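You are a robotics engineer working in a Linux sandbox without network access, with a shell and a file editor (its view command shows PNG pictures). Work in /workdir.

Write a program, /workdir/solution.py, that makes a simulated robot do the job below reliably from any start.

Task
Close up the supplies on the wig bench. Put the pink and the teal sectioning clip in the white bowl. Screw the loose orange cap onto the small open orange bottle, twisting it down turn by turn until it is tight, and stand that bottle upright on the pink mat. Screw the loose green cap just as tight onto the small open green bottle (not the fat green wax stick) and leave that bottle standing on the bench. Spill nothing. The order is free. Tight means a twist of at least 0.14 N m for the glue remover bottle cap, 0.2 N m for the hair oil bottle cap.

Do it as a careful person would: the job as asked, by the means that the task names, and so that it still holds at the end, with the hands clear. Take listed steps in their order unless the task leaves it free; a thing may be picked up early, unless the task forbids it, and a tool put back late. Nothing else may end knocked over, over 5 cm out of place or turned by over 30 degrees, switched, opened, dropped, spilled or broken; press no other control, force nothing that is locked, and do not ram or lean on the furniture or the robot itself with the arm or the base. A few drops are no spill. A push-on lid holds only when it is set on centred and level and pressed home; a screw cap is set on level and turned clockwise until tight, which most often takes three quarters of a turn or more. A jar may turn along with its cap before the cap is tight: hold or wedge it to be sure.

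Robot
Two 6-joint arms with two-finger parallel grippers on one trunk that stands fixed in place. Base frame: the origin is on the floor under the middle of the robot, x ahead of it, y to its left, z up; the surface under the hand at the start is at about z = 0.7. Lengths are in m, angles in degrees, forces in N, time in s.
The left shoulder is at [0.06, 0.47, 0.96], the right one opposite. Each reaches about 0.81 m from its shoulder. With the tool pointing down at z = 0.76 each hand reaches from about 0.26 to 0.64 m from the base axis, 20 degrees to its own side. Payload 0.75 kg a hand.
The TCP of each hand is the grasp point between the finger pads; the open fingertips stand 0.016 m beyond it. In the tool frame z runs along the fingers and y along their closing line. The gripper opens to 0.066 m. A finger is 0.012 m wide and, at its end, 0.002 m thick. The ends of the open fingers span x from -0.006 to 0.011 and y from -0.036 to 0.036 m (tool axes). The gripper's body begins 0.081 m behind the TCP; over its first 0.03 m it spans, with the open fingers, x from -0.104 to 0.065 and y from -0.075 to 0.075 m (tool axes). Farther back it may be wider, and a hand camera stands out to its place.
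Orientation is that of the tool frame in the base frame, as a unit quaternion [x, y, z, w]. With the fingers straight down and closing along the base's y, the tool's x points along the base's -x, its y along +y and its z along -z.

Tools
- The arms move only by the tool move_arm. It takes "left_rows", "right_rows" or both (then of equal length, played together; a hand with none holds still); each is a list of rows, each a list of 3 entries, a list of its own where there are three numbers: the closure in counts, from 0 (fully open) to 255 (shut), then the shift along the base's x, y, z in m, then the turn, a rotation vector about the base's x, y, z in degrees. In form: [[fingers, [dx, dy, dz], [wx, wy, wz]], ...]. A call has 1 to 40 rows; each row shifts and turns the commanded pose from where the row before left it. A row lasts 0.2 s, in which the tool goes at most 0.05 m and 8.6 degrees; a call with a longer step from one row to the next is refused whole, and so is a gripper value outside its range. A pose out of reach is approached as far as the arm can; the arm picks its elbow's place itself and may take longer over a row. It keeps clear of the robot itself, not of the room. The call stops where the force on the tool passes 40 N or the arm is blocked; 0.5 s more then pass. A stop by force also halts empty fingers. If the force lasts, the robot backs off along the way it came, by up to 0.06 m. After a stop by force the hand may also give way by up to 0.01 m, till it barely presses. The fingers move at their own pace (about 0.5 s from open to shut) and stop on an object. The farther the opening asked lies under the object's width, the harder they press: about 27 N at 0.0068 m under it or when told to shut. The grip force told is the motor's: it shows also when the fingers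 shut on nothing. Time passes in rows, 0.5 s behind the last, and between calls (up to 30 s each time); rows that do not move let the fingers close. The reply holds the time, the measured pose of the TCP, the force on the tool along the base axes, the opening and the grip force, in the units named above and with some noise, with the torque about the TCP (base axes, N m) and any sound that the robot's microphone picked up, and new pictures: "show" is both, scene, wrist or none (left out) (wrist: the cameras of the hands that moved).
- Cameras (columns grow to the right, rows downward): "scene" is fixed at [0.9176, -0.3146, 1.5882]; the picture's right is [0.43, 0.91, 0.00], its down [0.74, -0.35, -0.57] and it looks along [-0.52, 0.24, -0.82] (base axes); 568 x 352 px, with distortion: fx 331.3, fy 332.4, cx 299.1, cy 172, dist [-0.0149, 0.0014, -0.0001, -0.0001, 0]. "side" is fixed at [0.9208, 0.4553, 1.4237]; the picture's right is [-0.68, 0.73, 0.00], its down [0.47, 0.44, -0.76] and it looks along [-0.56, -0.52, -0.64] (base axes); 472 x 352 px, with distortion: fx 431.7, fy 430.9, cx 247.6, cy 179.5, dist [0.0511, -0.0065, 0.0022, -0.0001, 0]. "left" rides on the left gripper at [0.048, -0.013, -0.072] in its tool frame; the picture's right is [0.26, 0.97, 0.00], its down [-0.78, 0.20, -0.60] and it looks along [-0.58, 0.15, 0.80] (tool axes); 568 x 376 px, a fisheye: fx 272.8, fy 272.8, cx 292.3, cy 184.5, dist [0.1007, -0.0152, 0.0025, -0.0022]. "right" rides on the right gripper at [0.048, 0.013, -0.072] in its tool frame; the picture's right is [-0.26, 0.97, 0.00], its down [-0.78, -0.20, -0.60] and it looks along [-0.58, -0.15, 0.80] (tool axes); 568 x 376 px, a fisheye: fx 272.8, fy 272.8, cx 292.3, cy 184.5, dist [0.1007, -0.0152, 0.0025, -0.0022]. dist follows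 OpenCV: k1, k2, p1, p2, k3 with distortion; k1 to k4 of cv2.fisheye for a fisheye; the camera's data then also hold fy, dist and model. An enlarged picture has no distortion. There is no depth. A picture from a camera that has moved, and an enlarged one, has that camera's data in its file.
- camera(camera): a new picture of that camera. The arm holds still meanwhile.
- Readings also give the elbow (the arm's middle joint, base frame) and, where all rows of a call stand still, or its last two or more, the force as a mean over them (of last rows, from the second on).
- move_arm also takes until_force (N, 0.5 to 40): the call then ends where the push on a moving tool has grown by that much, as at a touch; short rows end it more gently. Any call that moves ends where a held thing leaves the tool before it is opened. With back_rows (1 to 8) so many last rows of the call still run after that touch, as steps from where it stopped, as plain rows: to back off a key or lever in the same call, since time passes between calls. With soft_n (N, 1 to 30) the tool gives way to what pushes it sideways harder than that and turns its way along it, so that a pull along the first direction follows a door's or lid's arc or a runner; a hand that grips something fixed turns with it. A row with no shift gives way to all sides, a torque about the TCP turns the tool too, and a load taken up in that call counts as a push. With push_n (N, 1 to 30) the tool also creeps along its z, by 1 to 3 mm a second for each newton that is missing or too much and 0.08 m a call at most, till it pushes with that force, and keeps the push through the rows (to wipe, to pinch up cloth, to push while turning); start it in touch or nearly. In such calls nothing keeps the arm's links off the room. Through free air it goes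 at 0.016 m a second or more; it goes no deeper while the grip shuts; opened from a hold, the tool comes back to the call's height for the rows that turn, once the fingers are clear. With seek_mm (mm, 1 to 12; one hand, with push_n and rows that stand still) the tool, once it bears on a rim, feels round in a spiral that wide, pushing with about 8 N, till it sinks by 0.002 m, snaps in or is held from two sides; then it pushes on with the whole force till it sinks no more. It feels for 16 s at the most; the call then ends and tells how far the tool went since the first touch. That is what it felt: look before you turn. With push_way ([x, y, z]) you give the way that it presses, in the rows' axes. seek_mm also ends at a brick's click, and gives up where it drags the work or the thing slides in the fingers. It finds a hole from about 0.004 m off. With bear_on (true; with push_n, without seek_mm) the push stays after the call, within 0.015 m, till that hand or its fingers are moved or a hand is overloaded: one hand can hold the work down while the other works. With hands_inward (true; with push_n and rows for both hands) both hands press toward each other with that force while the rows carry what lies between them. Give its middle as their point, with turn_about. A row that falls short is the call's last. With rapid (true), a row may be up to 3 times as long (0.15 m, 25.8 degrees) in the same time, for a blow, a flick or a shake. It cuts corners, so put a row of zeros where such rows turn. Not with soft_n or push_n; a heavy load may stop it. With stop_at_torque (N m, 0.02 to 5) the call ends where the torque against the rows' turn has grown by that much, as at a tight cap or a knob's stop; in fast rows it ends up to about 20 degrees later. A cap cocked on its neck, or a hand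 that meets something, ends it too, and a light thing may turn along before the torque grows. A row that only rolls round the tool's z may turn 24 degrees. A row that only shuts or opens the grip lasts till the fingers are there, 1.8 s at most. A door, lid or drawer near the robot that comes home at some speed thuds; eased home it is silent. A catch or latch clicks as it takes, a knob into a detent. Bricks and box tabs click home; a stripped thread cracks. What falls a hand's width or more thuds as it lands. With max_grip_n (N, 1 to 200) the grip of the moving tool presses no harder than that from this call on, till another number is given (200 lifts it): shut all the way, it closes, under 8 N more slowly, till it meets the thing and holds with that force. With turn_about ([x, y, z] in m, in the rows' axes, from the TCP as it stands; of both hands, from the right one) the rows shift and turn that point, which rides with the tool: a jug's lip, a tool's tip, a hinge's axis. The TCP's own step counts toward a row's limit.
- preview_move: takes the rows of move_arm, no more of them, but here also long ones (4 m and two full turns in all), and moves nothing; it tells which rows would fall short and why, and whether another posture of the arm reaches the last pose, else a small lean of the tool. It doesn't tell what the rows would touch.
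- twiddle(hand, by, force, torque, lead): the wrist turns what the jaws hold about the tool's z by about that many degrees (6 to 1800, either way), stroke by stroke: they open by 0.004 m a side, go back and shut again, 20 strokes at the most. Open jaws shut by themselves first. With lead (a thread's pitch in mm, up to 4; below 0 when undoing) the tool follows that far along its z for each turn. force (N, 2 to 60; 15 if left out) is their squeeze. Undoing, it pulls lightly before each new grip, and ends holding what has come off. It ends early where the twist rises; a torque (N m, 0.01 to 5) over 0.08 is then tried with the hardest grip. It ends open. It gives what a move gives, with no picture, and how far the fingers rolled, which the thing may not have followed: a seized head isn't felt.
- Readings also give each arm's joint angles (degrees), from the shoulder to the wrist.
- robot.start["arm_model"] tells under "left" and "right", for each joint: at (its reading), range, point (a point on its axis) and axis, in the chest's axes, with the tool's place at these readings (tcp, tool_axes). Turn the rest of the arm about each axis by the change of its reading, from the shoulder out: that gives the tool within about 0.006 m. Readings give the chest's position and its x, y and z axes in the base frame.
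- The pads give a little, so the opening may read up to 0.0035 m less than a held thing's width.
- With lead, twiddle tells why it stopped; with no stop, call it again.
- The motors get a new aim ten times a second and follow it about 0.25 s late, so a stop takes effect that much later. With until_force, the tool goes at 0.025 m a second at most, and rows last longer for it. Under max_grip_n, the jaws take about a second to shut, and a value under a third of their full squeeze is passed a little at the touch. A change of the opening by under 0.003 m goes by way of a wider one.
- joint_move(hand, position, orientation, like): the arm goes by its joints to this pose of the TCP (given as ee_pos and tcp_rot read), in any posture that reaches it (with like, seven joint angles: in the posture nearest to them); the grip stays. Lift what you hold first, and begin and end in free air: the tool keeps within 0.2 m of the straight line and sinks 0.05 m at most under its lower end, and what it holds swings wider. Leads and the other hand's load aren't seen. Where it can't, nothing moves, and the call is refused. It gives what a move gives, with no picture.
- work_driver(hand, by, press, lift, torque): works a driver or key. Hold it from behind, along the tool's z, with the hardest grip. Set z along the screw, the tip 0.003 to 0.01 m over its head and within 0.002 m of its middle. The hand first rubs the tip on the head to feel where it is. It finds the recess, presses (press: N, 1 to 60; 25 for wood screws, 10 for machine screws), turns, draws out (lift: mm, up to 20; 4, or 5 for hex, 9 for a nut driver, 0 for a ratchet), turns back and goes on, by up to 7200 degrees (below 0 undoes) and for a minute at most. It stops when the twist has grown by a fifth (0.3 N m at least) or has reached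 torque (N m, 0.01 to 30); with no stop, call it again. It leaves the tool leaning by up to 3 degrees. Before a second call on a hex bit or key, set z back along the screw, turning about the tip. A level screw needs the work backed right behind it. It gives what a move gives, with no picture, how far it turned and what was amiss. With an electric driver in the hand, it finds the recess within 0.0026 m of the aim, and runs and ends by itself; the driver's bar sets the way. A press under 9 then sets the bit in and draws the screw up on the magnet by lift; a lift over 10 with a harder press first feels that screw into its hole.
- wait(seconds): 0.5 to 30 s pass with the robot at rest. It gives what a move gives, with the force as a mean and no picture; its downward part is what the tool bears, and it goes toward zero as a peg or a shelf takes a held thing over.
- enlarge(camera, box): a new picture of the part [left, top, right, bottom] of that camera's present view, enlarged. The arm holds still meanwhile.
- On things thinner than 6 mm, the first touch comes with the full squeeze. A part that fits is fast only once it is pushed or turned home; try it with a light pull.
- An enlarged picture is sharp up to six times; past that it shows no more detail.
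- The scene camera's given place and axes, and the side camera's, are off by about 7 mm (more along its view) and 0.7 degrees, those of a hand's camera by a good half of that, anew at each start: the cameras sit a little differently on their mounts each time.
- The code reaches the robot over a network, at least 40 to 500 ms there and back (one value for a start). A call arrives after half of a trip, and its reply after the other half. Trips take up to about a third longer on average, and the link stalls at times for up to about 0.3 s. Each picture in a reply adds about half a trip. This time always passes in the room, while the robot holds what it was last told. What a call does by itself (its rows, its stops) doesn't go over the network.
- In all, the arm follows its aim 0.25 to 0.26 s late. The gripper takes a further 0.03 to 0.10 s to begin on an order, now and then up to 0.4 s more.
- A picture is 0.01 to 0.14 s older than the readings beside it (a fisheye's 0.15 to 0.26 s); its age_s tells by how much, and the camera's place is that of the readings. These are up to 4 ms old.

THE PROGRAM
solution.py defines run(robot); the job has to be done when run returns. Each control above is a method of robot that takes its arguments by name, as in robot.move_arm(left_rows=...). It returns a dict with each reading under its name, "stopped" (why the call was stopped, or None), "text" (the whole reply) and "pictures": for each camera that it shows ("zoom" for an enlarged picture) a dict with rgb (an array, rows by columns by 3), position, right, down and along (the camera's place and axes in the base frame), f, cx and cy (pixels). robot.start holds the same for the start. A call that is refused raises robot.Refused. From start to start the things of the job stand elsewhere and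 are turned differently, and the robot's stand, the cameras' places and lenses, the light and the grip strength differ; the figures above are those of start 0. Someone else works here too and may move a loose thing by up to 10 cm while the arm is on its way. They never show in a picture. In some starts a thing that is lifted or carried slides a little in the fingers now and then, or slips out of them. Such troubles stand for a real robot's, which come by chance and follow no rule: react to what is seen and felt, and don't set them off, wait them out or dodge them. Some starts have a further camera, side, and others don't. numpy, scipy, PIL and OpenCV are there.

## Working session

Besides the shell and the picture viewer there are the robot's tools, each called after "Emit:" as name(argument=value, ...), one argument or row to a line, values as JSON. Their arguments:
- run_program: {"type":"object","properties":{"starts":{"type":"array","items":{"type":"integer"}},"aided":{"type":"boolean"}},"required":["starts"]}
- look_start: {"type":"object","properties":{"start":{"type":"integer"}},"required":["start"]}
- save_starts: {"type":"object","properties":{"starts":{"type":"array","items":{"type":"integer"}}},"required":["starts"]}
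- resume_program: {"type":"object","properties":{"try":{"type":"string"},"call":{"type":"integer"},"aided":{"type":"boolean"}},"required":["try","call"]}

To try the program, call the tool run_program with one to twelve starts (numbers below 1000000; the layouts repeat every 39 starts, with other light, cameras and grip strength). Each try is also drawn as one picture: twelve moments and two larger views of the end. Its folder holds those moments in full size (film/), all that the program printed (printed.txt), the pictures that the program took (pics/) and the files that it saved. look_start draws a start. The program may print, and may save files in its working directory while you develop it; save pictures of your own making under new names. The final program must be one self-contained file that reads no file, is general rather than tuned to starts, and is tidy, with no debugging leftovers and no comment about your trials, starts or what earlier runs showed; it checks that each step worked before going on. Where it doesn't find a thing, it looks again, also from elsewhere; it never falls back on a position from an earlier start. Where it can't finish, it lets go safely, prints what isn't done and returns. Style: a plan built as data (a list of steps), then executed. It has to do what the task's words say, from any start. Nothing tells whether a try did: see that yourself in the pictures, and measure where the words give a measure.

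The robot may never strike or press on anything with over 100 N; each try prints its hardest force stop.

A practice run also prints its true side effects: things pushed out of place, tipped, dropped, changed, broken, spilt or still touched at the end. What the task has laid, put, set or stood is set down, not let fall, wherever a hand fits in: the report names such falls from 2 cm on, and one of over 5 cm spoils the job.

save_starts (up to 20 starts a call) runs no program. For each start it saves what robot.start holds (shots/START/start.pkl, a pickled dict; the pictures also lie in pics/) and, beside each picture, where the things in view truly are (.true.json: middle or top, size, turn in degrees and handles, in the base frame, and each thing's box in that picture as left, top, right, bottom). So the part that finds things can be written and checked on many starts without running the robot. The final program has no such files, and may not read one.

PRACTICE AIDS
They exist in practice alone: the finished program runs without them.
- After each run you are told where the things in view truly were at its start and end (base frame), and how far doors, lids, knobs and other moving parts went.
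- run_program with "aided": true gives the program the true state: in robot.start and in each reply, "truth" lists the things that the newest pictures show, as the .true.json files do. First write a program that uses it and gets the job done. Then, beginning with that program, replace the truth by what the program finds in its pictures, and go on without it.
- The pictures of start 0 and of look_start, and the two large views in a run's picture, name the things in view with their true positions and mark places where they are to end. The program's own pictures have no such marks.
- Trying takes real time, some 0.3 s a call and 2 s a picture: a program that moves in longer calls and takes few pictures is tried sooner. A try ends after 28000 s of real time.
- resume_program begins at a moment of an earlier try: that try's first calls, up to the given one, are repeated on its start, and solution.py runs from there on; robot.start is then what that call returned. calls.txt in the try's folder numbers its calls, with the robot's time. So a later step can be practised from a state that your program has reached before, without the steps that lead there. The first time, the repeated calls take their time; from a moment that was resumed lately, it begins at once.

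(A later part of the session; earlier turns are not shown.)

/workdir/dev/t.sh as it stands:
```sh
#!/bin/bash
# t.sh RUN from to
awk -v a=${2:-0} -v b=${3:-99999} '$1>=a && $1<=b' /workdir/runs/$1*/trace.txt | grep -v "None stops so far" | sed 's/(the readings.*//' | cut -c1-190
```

Emit:
run_program(
  starts=[1,0,12],
  aided=true,
)

```text
start 1: the program ran to its end; ended at 861 s after 702 calls; force stops 0; side effects: glue remover is still touched; picture: runs/018_start1/film.png
truly, at the start (base frame, m): sectioning clip middle [0.306, 0.273, 0.705], turned 123.0 degrees; tint bowl middle [0.256, -0.091, 0.729], turned -90.0 degrees; sectioning clip middle [0.299, -0.214, 0.705], turned 14.0 degrees; glue remover bottle middle [0.488, 0.221, 0.746], turned -58.0 degrees; heat mat top [0.63, -0.12, 0.703], turned 82.0 degrees; hair oil bottle middle [0.513, 0.068, 0.746], turned -57.0 degrees; pink clip jaw middle [0.306, 0.273, 0.712], turned to -0.0 degrees (shut 0.0, open 28.0); teal clip jaw middle [0.299, -0.214, 0.712], turned to -0.0 degrees (shut 0.0, open 28.0); black clip jaw middle [0.518, 0.36, 0.712], turned to -0.0 degrees (shut 0.0, open 28.0); sectioning clip middle [0.519, 0.36, 0.705], turned -1.0 degrees; wax stick cap middle [0.66, 0.33, 0.806], turned -78.0 degrees; hot comb cord middle [0.437, -0.262, 0.721]; glue remover bottle cap middle [0.59, 0.18, 0.708], turned -90.0 degrees; hair oil bottle cap middle [0.58, 0.1, 0.708], turned -90.0 degrees; green hair wax stick middle [0.66, 0.33, 0.758], turned -78.0 degrees
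truly, at the end (base frame, m): sectioning clip middle [0.28, -0.094, 0.736], turned 119.0 degrees; tint bowl middle [0.257, -0.093, 0.729], turned -90.0 degrees; sectioning clip middle [0.248, -0.105, 0.734], turned 108.0 degrees; glue remover bottle middle [0.281, 0.039, 0.747], turned -76.0 degrees; heat mat top [0.63, -0.12, 0.703], turned 82.0 degrees; hair oil bottle middle [0.513, 0.068, 0.746], turned -57.0 degrees; glue remover bottle cap middle [0.281, 0.039, 0.79], turned 71.0 degrees; pink clip jaw middle [0.278, -0.092, 0.742], turned to -0.0 degrees (shut 0.0, open 28.0); teal clip jaw middle [0.247, -0.102, 0.74], turned to -0.0 degrees (shut 0.0, open 28.0); hair oil bottle cap middle [0.58, 0.1, 0.708], turned -90.0 degrees; black clip jaw middle [0.518, 0.36, 0.712], turned to -0.0 degrees (shut 0.0, open 28.0); hot comb cord middle [0.479, -0.248, 0.722]; sectioning clip middle [0.519, 0.36, 0.705], turned -1.0 degrees; wax stick cap middle [0.66, 0.33, 0.806], turned -78.0 degrees; silicone heat mat middle [0.63, -0.12, 0.701], turned 82.0 degrees; tint brush middle [0.483, 0.575, 0.703], turned -87.0 degrees
truly, parts that move: pink clip jaw turns from 0 (shut) to 28 (open) degrees: -0 at the start, -0 to -0 on the way, -0 at the end; teal clip jaw turns from 0 (shut) to 28 (open) degrees: -0 at the start, -0 to 0.6 on the way, -0 at the end; black clip jaw turns from 0 (shut) to 28 (open) degrees: -0 at the start, -0 to -0 on the way, -0 at the end; green wax stick twist base turns from 0 (shut) to 540 (open) degrees: -0 at the start, -0 to -0 on the way, -0 at the end; hot comb dial turns from 0 (shut) to 240 (open) degrees: 0 at the start, 0 to 0 on the way, 0 at the end; dryer switch slides from 0 (shut) to 12 (open) mm: 0 at the start, 0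 to 0 on the way, 0 at the end
 hand finds no free way.
Trying to stand the orange bottle on the mat: neither hand can take the orange bottle to its place.
While letting go: the right hand finds no free way.
While letting go: the right hand finds no free way.
While letting go: the right hand finds no free way.
Trying to stand the orange bottle on the mat: neither hand can take the orange bottle to its place.
While letting go: the right hand finds no free way.
While letting go: the right hand finds no free way.
While letting go: the right hand finds no free way.
Trying to stand the orange bottle on the mat: neither hand can take the orange bottle to its place.
While letting go: the right hand finds no free way.
While letting go: the right hand finds no free way.
While letting go: the right hand finds no free way.
Trying to screw the green cap tight: there is no place where both hands reach the green bottle.
While letting go: the right hand finds no free way.
While letting go: the right hand finds no free way.
While letting go: the right hand finds no free way.
Trying to screw the green cap tight: there is no place where both hands reach the green bottle.
While letting go: the right hand finds no free way.
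While letting go: the right hand finds no free way.
While letting go: the right hand finds no free way.
Trying to screw the green cap tight: there is no place where both hands reach the green bottle.
While letting go: the right hand finds no free way.
While letting go: the right hand finds no free way.
While letting go: the right hand finds no free way.
Trying to screw the green cap tight: there is no place where both hands reach the green bottle.
While letting go: the right hand finds no free way.
While letting go: the right hand finds no free way.
While letting go: the right hand finds no free way.
Trying to screw the green cap tight: there is no place where both hands reach the green bottle.
While letting go: the right hand finds no free way.
While letting go: the right hand finds no free way.
While letting go: the right hand finds no free way.
Trying to screw the green cap tight: there is no place where both hands reach the green bottle.
While letting go: the right hand finds no free way.
While letting go: the right hand finds no free way.
While letting go: the right hand finds no free way.
Done: put the pink clip in the bowl.
Done: put the teal clip in the bowl.
NOT DONE: screw the orange cap tight.
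NOT DONE: stand the orange bottle on the mat.
NOT DONE: screw the green cap tight.

start 0: the program ran to its end; ended at 577 s after 424 calls; force stops 0; side effects: glue remover is still touched; picture: runs/018_start0/film.png
truly, at the start (base frame, m): sectioning clip middle [0.275, 0.185, 0.705], turned 26.0 degrees; tint bowl middle [0.267, -0.042, 0.729], turned -1.0 degrees; sectioning clip middle [0.384, -0.232, 0.705], turned 88.0 degrees; glue remover bottle middle [0.525, 0.075, 0.746], turned 12.0 degrees; heat mat top [0.63, -0.17, 0.703], turned 82.0 degrees; hair oil bottle middle [0.445, 0.014, 0.746], turned 90.0 degrees; pink clip jaw middle [0.275, 0.185, 0.712], turned to -0.0 degrees (shut 0.0, open 28.0); teal clip jaw middle [0.384, -0.233, 0.712], turned to -0.0 degrees (shut 0.0, open 28.0); black clip jaw middle [0.518, 0.31, 0.712], turned to -0.0 degrees (shut 0.0, open 28.0); sectioning clip middle [0.519, 0.31, 0.705], turned -1.0 degrees; wax stick cap middle [0.66, 0.28, 0.806], turned -78.0 degrees; hot comb cord middle [0.47, -0.325, 0.717]; glue remover bottle cap middle [0.59, 0.13, 0.708], turned -90.0 degrees; green hair wax stick middle [0.66, 0.28, 0.758], turned -78.0 degrees; hair oil bottle cap middle [0.58, 0.05, 0.708], turned -90.0 degrees; hot comb dial middle [0.501, -0.375, 0.732], turned to 0.0 degrees (shut 0.0, open 240.0)
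truly, at the end (base frame, m): sectioning clip middle [0.253, -0.023, 0.735], turned 5.0 degrees; tint bowl middle [0.265, -0.038, 0.729], turned -3.0 degrees; sectioning clip middle [0.259, -0.049, 0.734], turned 10.0 degrees; glue remover bottle middle [0.44, 0.017, 0.747], turned -15.0 degrees; heat mat top [0.63, -0.17, 0.703], turned 82.0 degrees; hair oil bottle middle [0.36, 0.107, 0.746], turned 74.0 degrees; glue remover bottle cap middle [0.439, 0.017, 0.792], turned -143.0 degrees; hair oil bottle cap middle [0.58, 0.05, 0.708], turned -90.0 degrees; pink clip jaw middle [0.256, -0.024, 0.741], turned to -0.0 degrees (shut 0.0, open 28.0); teal clip jaw middle [0.261, -0.048, 0.74], turned to -0.0 degrees (shut 0.0, open 28.0); silicone heat mat middle [0.63, -0.17, 0.701], turned 82.0 degrees; sectioning clip middle [0.519, 0.31, 0.705], turned -1.0 degrees; black clip jaw middle [0.518, 0.31, 0.712], turned to -0.0 degrees (shut 0.0, open 28.0); hot comb dial middle [0.501, -0.375, 0.732], turned to 0.0 degrees (shut 0.0, open 240.0); hot comb cord middle [0.468, -0.324, 0.717]; electric hot comb middle [0.507, -0.393, 0.716], turned -90.0 degrees
truly, parts that move: pink clip jaw turns from 0 (shut) to 28 (open) degrees: -0 at the start, -0 to -0 on the way, -0 at the end; teal clip jaw turns from 0 (shut) to 28 (open) degrees: -0 at the start, -0 to -0 on the way, -0 at the end; black clip jaw turns from 0 (shut) to 28 (open) degrees: -0 at the start, -0 to -0 on the way, -0 at the end; hot comb dial turns from 0 (shut) to 240 (open) degrees: 0 at the start, 0 to 0 on the way, 0 at the end; dryer switch slides from 0 (shut) to 12 (open) mm: 0 at the start, 0 to 0 on the way, 0 at the end; green wax stick twist base turns from 0 (shut) to 540 (open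) degrees: -0 at the start, -0 to -0 on the way, -0 at the end

While letting go: the left hand finds no free way.
Trying to stand the orange bottle on the mat: neither hand can take the orange bottle to its place.
While letting go: the left hand finds no free way.
While letting go: the left hand finds no free way.
While letting go: the left hand finds no free way.
Trying to stand the orange bottle on the mat: neither hand can take the orange bottle to its place.
While letting go: the left hand finds no free way.
While letting go: the left hand finds no free way.
While letting go: the left hand finds no free way.
Trying to stand the orange bottle on the mat: neither hand can take the orange bottle to its place.
While letting go: the left hand finds no free way.
While letting go: the left hand finds no free way.
While letting go: the left hand finds no free way.
Trying to screw the green cap tight: there is no place where both hands reach the green bottle.
While letting go: the left hand finds no free way.
While letting go: the left hand finds no free way.
While letting go: the left hand finds no free way.
Trying to screw the green cap tight: there is no place where both hands reach the green bottle.
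While letting go: the left hand finds no free way.
While letting go: the left hand finds no free way.
While letting go: the left hand finds no free way.
Trying to screw the green cap tight: there is no place where both hands reach the green bottle.
While letting go: the left hand finds no free way.
While letting go: the left hand finds no free way.
While letting go: the left hand finds no free way.
Trying to screw the green cap tight: there is no place where both hands reach the green bottle.
While letting go: the left hand finds no free way.
While letting go: the left hand finds no free way.
While letting go: the left hand finds no free way.
Trying to screw the green cap tight: there is no place where both hands reach the green bottle.
While letting go: the left hand finds no free way.
While letting go: the left hand finds no free way.
While letting go: the left hand finds no free way.
Trying to screw the green cap tight: there is no place where both hands reach the green bottle.
While letting go: the left hand finds no free way.
While letting go: the left hand finds no free way.
While letting go: the left hand finds no free way.
Done: put the pink clip in the bowl.
Done: put the teal clip in the bowl.
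NOT DONE: screw the orange cap tight.
NOT DONE: stand the orange bottle on the mat.
NOT DONE: screw the green cap tight.

start 12: the program ran to its end; ended at 531 s after 450 calls; force stops 0; side effects: none; picture: runs/018_start12/film.png
truly, at the start (base frame, m): sectioning clip middle [0.296, 0.287, 0.705], turned -129.0 degrees; tint bowl middle [0.257, -0.01, 0.729], turned -1.0 degrees; sectioning clip middle [0.32, -0.101, 0.705], turned -4.0 degrees; glue remover bottle middle [0.444, 0.161, 0.746], turned 169.0 degrees; heat mat top [0.63, -0.12, 0.703], turned 82.0 degrees; hair oil bottle middle [0.447, -0.011, 0.746], turned 126.0 degrees; teal clip jaw middle [0.319, -0.101, 0.712], turned to -0.0 degrees (shut 0.0, open 28.0); pink clip jaw middle [0.297, 0.288, 0.712], turned to -0.0 degrees (shut 0.0, open 28.0); wax stick cap middle [0.66, 0.33, 0.806], turned -78.0 degrees; black clip jaw middle [0.519, 0.359, 0.712], turned to -0.0 degrees (shut 0.0, open 28.0); sectioning clip middle [0.519, 0.359, 0.705], turned -1.0 degrees; glue remover bottle cap middle [0.59, 0.18, 0.708], turned -90.0 degrees; green hair wax stick middle [0.66, 0.33, 0.758], turned -78.0 degrees; hot comb cord middle [0.443, -0.248, 0.72]; hair oil bottle cap middle [0.58, 0.1, 0.708], turned -90.0 degrees; green wax stick twist base middle [0.66, 0.33, 0.706], turned to -0.0 degrees (shut 0.0, open 540.0)
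truly, at the end (base frame, m): sectioning clip middle [0.28, -0.013, 0.735], turned 107.0 degrees; tint bowl middle [0.262, -0.009, 0.729], turned -1.0 degrees; sectioning clip middle [0.255, -0.018, 0.733], turned 109.0 degrees; glue remover bottle middle [0.443, 0.032, 0.746], turned 153.0 degrees; heat mat top [0.63, -0.12, 0.703], turned 82.0 degrees; hair oil bottle middle [0.342, 0.122, 0.746], turned 126.0 degrees; glue remover bottle cap middle [0.443, 0.032, 0.788], turned -70.0 degrees; pink clip jaw middle [0.278, -0.011, 0.741], turned to -0.0 degrees (shut 0.0, open 28.0); teal clip jaw middle [0.256, -0.015, 0.739], turned to -0.0 degrees (shut 0.0, open 28.0); hair oil bottle cap middle [0.58, 0.1, 0.708], turned -90.0 degrees; silicone heat mat middle [0.63, -0.12, 0.701], turned 82.0 degrees; hot comb cord middle [0.443, -0.249, 0.718]; hot comb dial middle [0.5, -0.325, 0.732], turned to 0.0 degrees (shut 0.0, open 240.0); electric hot comb middle [0.507, -0.343, 0.716], turned -90.0 degrees; black clip jaw middle [0.519, 0.359, 0.712], turned to -0.0 degrees (shut 0.0, open 28.0); edge brush middle [0.766, -0.056, 0.708], turned -80.0 degrees
truly, parts that move: teal clip jaw turns from 0 (shut) to 28 (open) degrees: -0 at the start, -0 to 0.2 on the way, -0 at the end; pink clip jaw turns from 0 (shut) to 28 (open) degrees: -0 at the start, -0 to -0 on the way, -0 at the end; black clip jaw turns from 0 (shut) to 28 (open) degrees: -0 at the start, -0 to -0 on the way, -0 at the end; green wax stick twist base turns from 0 (shut) to 540 (open) degrees: -0 at the start, -0 to -0 on the way, -0 at the end; hot comb dial turns from 0 (shut) to 240 (open) degrees: 0 at the start, 0 to 0 on the way, 0 at the end; dryer switch slides from 0 (shut) to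 12 (open) mm: 0 at the start, 0 to 0 on the way, 0 at the end
While letting go: joint_move was refused: it found no way there; nothing moved.
Trying to put the teal clip in the bowl: the white bowl is not to be seen.
While letting go: joint_move was refused: it found no way there; nothing moved.
While letting go: joint_move was refused: it found no way there; nothing moved.
While letting go: joint_move was refused: it found no way there; nothing moved.
Trying to screw the orange cap tight: the orange bottle is not to be seen.
While letting go: joint_move was refused: it found no way there; nothing moved.
While letting go: joint_move was refused: it found no way there; nothing moved.
While letting go: joint_move was refused: it found no way there; nothing moved.
Trying to screw the orange cap tight: the orange bottle is not to be seen.
While letting go: joint_move was refused: it found no way there; nothing moved.
While letting go: joint_move was refused: it found no way there; nothing moved.
While letting go: joint_move was refused: it found no way there; nothing moved.
Trying to stand the orange bottle on the mat: the orange bottle is not to be seen.
While letting go: joint_move was refused: it found no way there; nothing moved.
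While letting go: joint_move was refused: it found no way there; nothing moved.
While letting go: joint_move was refused: it found no way there; nothing moved.
Trying to stand the orange bottle on the mat: the orange bottle is not to be seen.
While letting go: joint_move was refused: it found no way there; nothing moved.
While letting go: joint_move was refused: it found no way there; nothing moved.
While letting go: joint_move was refused: it found no way there; nothing moved.
Trying to screw the green cap tight: the green bottle is not to be seen.
While letting go: joint_move was refused: it found no way there; nothing moved.
While letting go: joint_move was refused: it found no way there; nothing moved.
While letting go: joint_move was refused: it found no way there; nothing moved.
Trying to screw the green cap tight: the green bottle is not to be seen.
While letting go: joint_move was refused: it found no way there; nothing moved.
While letting go: joint_move was refused: it found no way there; nothing moved.
While letting go: joint_move was refused: it found no way there; nothing moved.
NOT DONE: put the pink clip in the bowl.
NOT DONE: put the teal clip in the bowl.
NOT DONE: screw the orange cap tight.
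NOT DONE: stand the orange bottle on the mat.
NOT DONE: screw the green cap tight.
```

```bash
cd /workdir; for r in 018_start0 018_start12; do echo == $r; a=$(grep -m1 "> take right orange bottle (-0.0079" runs/$r/trace.txt | cut -d' ' -f1); b=$(grep -m1 "XX" runs/$r/trace.txt | cut -d' ' -f1); grep -E "XX|!!" runs/$r/trace.txt | head -4|cut -c1-200; done; grep -E "XX|!!|station" runs/018_start1/trace.txt | head -12 | cut -c1-200;  dev/t.sh 018_start12 $a $b | grep -v "grip 0.066"
```

```text
== 018_start0
274    XX seat left right orange cap the orange cap does not sink onto the neck
396    XX route left (0.4303 0.0230 0.8600 y120 l0) the left hand finds no free way
424      XX route left (0.4247 0.0361 0.7677 y-80 l30) the left hand finds no free way
424     XX route left (0.4350 0.0424 0.7677 y-124 l30) the left hand finds no free way
== 018_start12
340    XX tighten left right orange cap 0.14 the orange cap is not down tight (twist 0.23 N m, rim 87 mm high)
410    XX tighten left right orange cap 0.14 the orange cap is not down tight (twist 0.35 N m, rim 92 mm high)
417    XX look_round joint_move was refused: it found no way there; nothing moved
417    XX look_round joint_move was refused: it found no way there; nothing moved
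86     !! move_arm None right hand out of reach, approached as far as the arm can: row 1 (row 1: the arm would meet the robot's body; short by 0.003 m and 0.0 degrees)
86     XX carry right [19] 0.07 [pink clip] the right arm stopped: out of reach
156   station orange bottle orange cap 3.39 (0.4362 0.0382 0.7000 y83 t0) holder right 5s
156   station orange bottle orange cap green bottle 3.00 (0.4722 0.0742 0.7000 y63 t0) holder right 6s
208    XX take right orange bottle (-0.0079 0.0000 0.0594 y0 l80) the fingers did not close on the orange bottle
232   station orange bottle orange cap 2.47 (0.4405 0.0360 0.7000 y83 t0) holder right 6s
232   station orange bottle orange cap green bottle 2.47 (0.4405 0.0360 0.7000 y83 t0) holder right 6s
273    XX cap_over right orange cap the orange cap does not show over its bottle
314   station orange bottle orange cap 2.76 (0.2803 0.0623 0.7000 y-92 t0) holder left 5s
314   station orange bottle orange cap green bottle 2.76 (0.2803 0.0623 0.7000 y-92 t0) holder left 5s
423    XX tighten right left orange cap 0.14 the orange cap does not show where it was
451   station orange bottle orange cap 1.26 (0.2826 0.0576 0.7000 y-92 t0) holder left 5s
156    fit (0.4482 0.0262 0.7000 y-49 t0) -> [(0.4513 0.0264 0.7001 y-49 t0) 0.932] left orange bottle true [0.445, 0.031, 0.746] y159.0 t0 
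156   > take right orange bottle (-0.0079 0.0000 0.0594 y0 l80)
161    settle (0.4382 -0.0138 0.8005 y72 l80) 0.004 -> None right e[ 0.3 -0.5  2.8] 0.3 
162    fit (0.4513 0.0264 0.7000 y72 t0) -> [(0.4501 0.0339 0.6977 y72 t0) 0.738] right orange bottle true [0.445, 0.031, 0.746] y159.0 t0 
163    grip 0.06 -> None right w0.0598 f0.0 
165    settle (0.4370 -0.0064 0.7655 y72 l80) 0.003 -> None right e[-0.7 -0.2  0.1] 0.1 
166    fit (0.4501 0.0339 0.7000 y72 t0) -> [(0.4476 0.0286 0.6988 y72 t1) 0.81] right orange bottle true [0.445, 0.031, 0.746] y159.0 t0 
168    settle (0.4456 0.0215 0.7582 y72 l79) -> None right e[-0.  -0.5 -1.1] 0.2 
169    fit (0.4476 0.0286 0.7000 y72 t0) -> [(0.4479 0.0281 0.6986 y72 t1) 0.766] right orange bottle true [0.445, 0.031, 0.746] y159.0 t0 
170    grip 0 -> None right w0.0329 f33.5 
170   > seat left right orange cap
170    transfer orange cap [[0 (0.4479 0.0281 0.7930 y72 t0)]] [left] [orange bottle] -> [left (0.5960 0.1774 0.7000 y1 t0) (0.0009 0.0000 0.0194 y0 l12)]  
170    > take left orange cap (0.0009 0.0000 0.0194 y0 l12)
170     route left (0.5670 0.1767 0.8600 y1 l12) -> [(0.3678 0.3582 1.0209 y-20 l-10) (0.4674 0.2675 0.9404 y-11 l1) (0.5670 0.1767 0.9000 y1 l12) (0.5670 0.1767 0.8600 y1 l12)]  
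175     view left -> _ 0.68 [-0.3 -0.7 -0.2  0.1 -0.1 -0. ] > [-0.3 -0.5 -0.2  0.1 -0.1 -0. ]  
176     fit (0.5960 0.1774 0.7000 y1 t0) -> [(0.5953 0.1771 0.6985 y1 t0) 1] left orange cap true [0.59, 0.18, 0.708] y-90.0 t0 
177     grip 0.044 -> None left w0.0437 f0.1 
179     settle (0.5889 0.1769 0.7536 y1 l12) 0.003 -> None left e[ 0.9 -1.3  0.9] 0.5 
180     fit (0.5953 0.1771 0.7000 y1 t0) -> [(0.5956 0.1768 0.6987 y1 t0) 1] left orange cap true [0.59, 0.18, 0.708] y-90.0 t0 
185     settle (0.5965 0.1768 0.7181 y1 l12) -> None left e[-0.3  0.   1.8] 0.3 
186     fit (0.5956 0.1768 0.7000 y1 t0) -> [(0.5957 0.1770 0.6989 y1 t0) 1] left orange cap true [0.59, 0.18, 0.708] y-90.0 t0 
187     grip 0 -> None left w0.0224 f33.1 
187    > carry left [[0 (0.4479 0.0281 0.7930 y72 t0)]] 0.022 [orange bottle]
187     route left (0.4481 0.0277 0.8361 y-49 l12) -> [(0.5963 0.1768 0.7352 y1 l12) (0.3859 0.1637 0.8071 y-36 l12) (0.4481 0.0277 0.8361 y-49 l12) (0.4481 0.0277 0.8361 y-49 l12)]  
192     locate orange cap (0.4481 0.0261 0.8139 y-49 t0) 0.012 [6] -> (0.4492 0.0264 0.8133 y-49 t0) 1.00 true [0.442, 0.032, 0.823] y-140.0 t0 
196    settle (0.4471 0.0275 0.8326 y-49 l12) -> None left e[-0.4  0.4  0.2] 0.2 
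197    locate orange bottle (0.4479 0.0281 0.7000 y72 t0) 0.002 [6] -> (0.4487 0.0292 0.7025 y72 t1) 0.72 true [0.445, 0.032, 0.749] y159.0 t0 
197    locate orange cap (0.4475 0.0285 0.8112 y-49 t0) 0.01 [6] -> (0.4438 0.0294 0.8111 y-49 t1) 0.86 true [0.44, 0.034, 0.821] y-140.0 t0 
197    cap_over right orange cap -> (-0.0028 0.0051 0.1086 y-121 t1) true [0.445, 0.032, 0.749] y159.0 t0 
199    settle (0.4524 0.0290 0.8352 y-49 l12) -> None left e[0.6 0.5 0.8] 0.3 
200    locate orange bottle (0.4479 0.0281 0.7000 y72 t0) 0.002 [6] -> (0.4487 0.0292 0.7026 y72 t1) 0.74 true [0.445, 0.032, 0.749] y159.0 t0 
200    locate orange cap (0.4484 0.0285 0.8118 y-49 t0) 0.01 [6] -> (0.4506 0.0330 0.8164 y-49 t1) 0.93 true [0.447, 0.035, 0.824] y-140.0 t0 
200    cap_over right orange cap -> (0.0026 -0.0002 0.1139 y-121 t1) true [0.445, 0.032, 0.749] y159.0 t0 
207    settle (0.4519 0.0270 0.8201 y-49 l12) 0.001 0.04 -> None left e[-0.   0.3 -0.8] 0.0 
209    lower left (0.4479 0.0281 0.7835 y-49 t0) 0.0145 0.001 -> None at (0.4482 0.0255 0.7827 y-48 t0) F[-11.2  11.4   4.4] true [0.446, 0.031, 0.793] y-140.0 t1 
211    grip 0.044 -> None left w0.0444 f0.0 
214   > tighten left right orange cap 0.14
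215    route left (0.4482 0.0290 0.8600 y114 l0) -> [(0.4446 0.0350 0.8761 y-49 l12) (0.4464 0.0320 0.8761 y33 l6) (0.4482 0.0290 0.8761 y114 l0) (0.4482 0.0290 0.8600 y114 l0)]  
221    view left -> _ 0.68 [-0.3 -0.6 -1.   0.1  0.3 -0. ] > [-0.2 -0.7 -0.5  0.1  0.2  0. ]  
222    fit (0.4479 0.0281 0.7835 y72 t0) -> [(0.4509 0.0263 0.7878 y72 t0) 0.849] left orange cap true [0.446, 0.032, 0.794] y-140.0 t1 
223    grip 0.044 -> None left w0.0441 f0.0 
225    settle (0.4512 0.0272 0.8365 y114 l0) 0.003 -> None left e[ 0.  -0.7  1.7] 0.3 
226    fit (0.4509 0.0263 0.7835 y72 t0) -> [(0.4510 0.0255 0.7874 y72 t0) 0.86] left orange cap true [0.446, 0.032, 0.794] y-140.0 t1 
228    settle (0.4513 0.0265 0.8054 y114 l-0) -> None left e[-1.2 -0.2 -2.2] 0.4 
229    fit (0.4510 0.0255 0.7835 y72 t0) -> [(0.4488 0.0279 0.7833 y72 t0) 0.959] left orange cap true [0.446, 0.032, 0.794] y-140.0 t1 
232    settle (0.4492 0.0288 0.8013 y114 l-0) -> None left e[-0.2  0.3 -0. ] 0.2 
233    fit (0.4488 0.0279 0.7835 y72 t0) -> [(0.4494 0.0279 0.7838 y72 t0) 0.939] left orange cap true [0.446, 0.032, 0.794] y-140.0 t1 
247    settle (0.4497 0.0288 0.8018 y114 l0) -> None left e[-1.   0.7 -0. ] 0.3 
248    fit (0.4494 0.0279 0.7835 y72 t0) -> [(0.4493 0.0282 0.7842 y72 t0) 0.941] left orange cap true [0.446, 0.032, 0.795] y-140.0 t1 
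249    grip 0 -> None left w0.022 f33.3 
265    twists [5, 6, 5, -2, 4, 4, 3, -1, 4, 3, 1, 7, 4, 7, 5, 5, 6, 3, 2, 6, 7, 3, 1, 4] w 0.022 [(159.0, 0), (126.0, 0), (131.0, 1), (-90.0, 0)]
267    grip 0.044 -> None left w0.0441 f0.1 
273    settle (0.4496 0.0291 0.8022 y114 l0) -> None left e[-0.9  1.9 -1.2] 0.7 
274    fit (0.4493 0.0282 0.7835 y72 t0) -> [(0.4500 0.0257 0.7864 y72 t0) 0.86] left orange cap true [0.444, 0.032, 0.793] y130.0 t0 
276    settle (0.4503 0.0266 0.8044 y114 l-0) -> None left e[-0.1 -0.5  1.9] 0.3 
277    fit (0.4500 0.0257 0.7835 y72 t0) -> [(0.4498 0.0258 0.7859 y72 t0) 0.883] left orange cap true [0.444, 0.032, 0.793] y130.0 t0 
278    grip 0 -> None left w0.0224 f32.7 
294    twists [5, 5, 4, 6, 2, 7, 5, 4, 6, 10, 11, 7, 7, 4, 6] w 0.0224 [(159.0, 0), (126.0, 0), (41.0, 1), (-90.0, 0)]
296    grip 0.044 -> None left w0.0434 f0.0 
300    settle (0.4501 0.0267 0.8039 y114 l-0) -> None left e[-0.2  1.2  0.5] 0.5 
301    fit (0.4498 0.0258 0.7835 y72 t0) -> [(0.4515 0.0240 0.7847 y72 t0) 0.941] left orange cap true [0.446, 0.031, 0.792] y41.0 t0 
306    settle (0.4518 0.0249 0.8027 y114 l-0) -> None left e[-0.3 -0.9 -0.1] 0.3 
307    fit (0.4515 0.0240 0.7835 y72 t0) -> [(0.4513 0.0239 0.7851 y72 t0) 0.96] left orange cap true [0.446, 0.031, 0.792] y41.0 t0 
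308    grip 0 -> None left w0.022 f32.9 
324    twists [7, 4, 5, 4, 9, 7, 10, 4, 4, 12, 5, 7, 7, 14, 21] w 0.022 [(158.0, 0), (126.0, 0), (-48.0, 1), (-90.0, 0)]
326    grip 0.044 -> None left w0.0441 f0.1 
328    settle (0.4516 0.0249 0.8031 y114 l-0) -> None left e[-0.6  1.  -1.1] 0.5 
329    fit (0.4513 0.0239 0.7835 y72 t0) -> [(0.4517 0.0237 0.7832 y72 t0) 0.98] left orange cap true [0.446, 0.03, 0.79] y-48.0 t0 
330    grip 0 -> None left w0.0224 f33.3 
334    twists [25, 26, 27] w 0.0224 [(158.0, 0), (126.0, 0), (-65.0, 0), (-90.0, 0)]
336    grip 0.044 -> None left w0.0444 f0.1 
340    locate orange bottle (0.4479 0.0281 0.7000 y72 t0) 0.002 [6] -> (0.4512 0.0308 0.7022 y72 t1) 0.99 true [0.446, 0.03, 0.748] y158.0 t0 
340    locate orange cap (0.4517 0.0237 0.7835 y72 t0) 0.01 [6] -> (0.4529 0.0377 0.7892 y72 t3) 0.89 true [0.446, 0.03, 0.79] y-64.0 t0 
340    cap_over right orange cap -> (0.0064 0.0000 0.0870 y0 t2) true [0.446, 0.03, 0.748] y158.0 t0 
340    XX tighten left right orange cap 0.14 the orange cap is not down tight (twist 0.23 N m, rim 87 mm high)
340  > start_over
```

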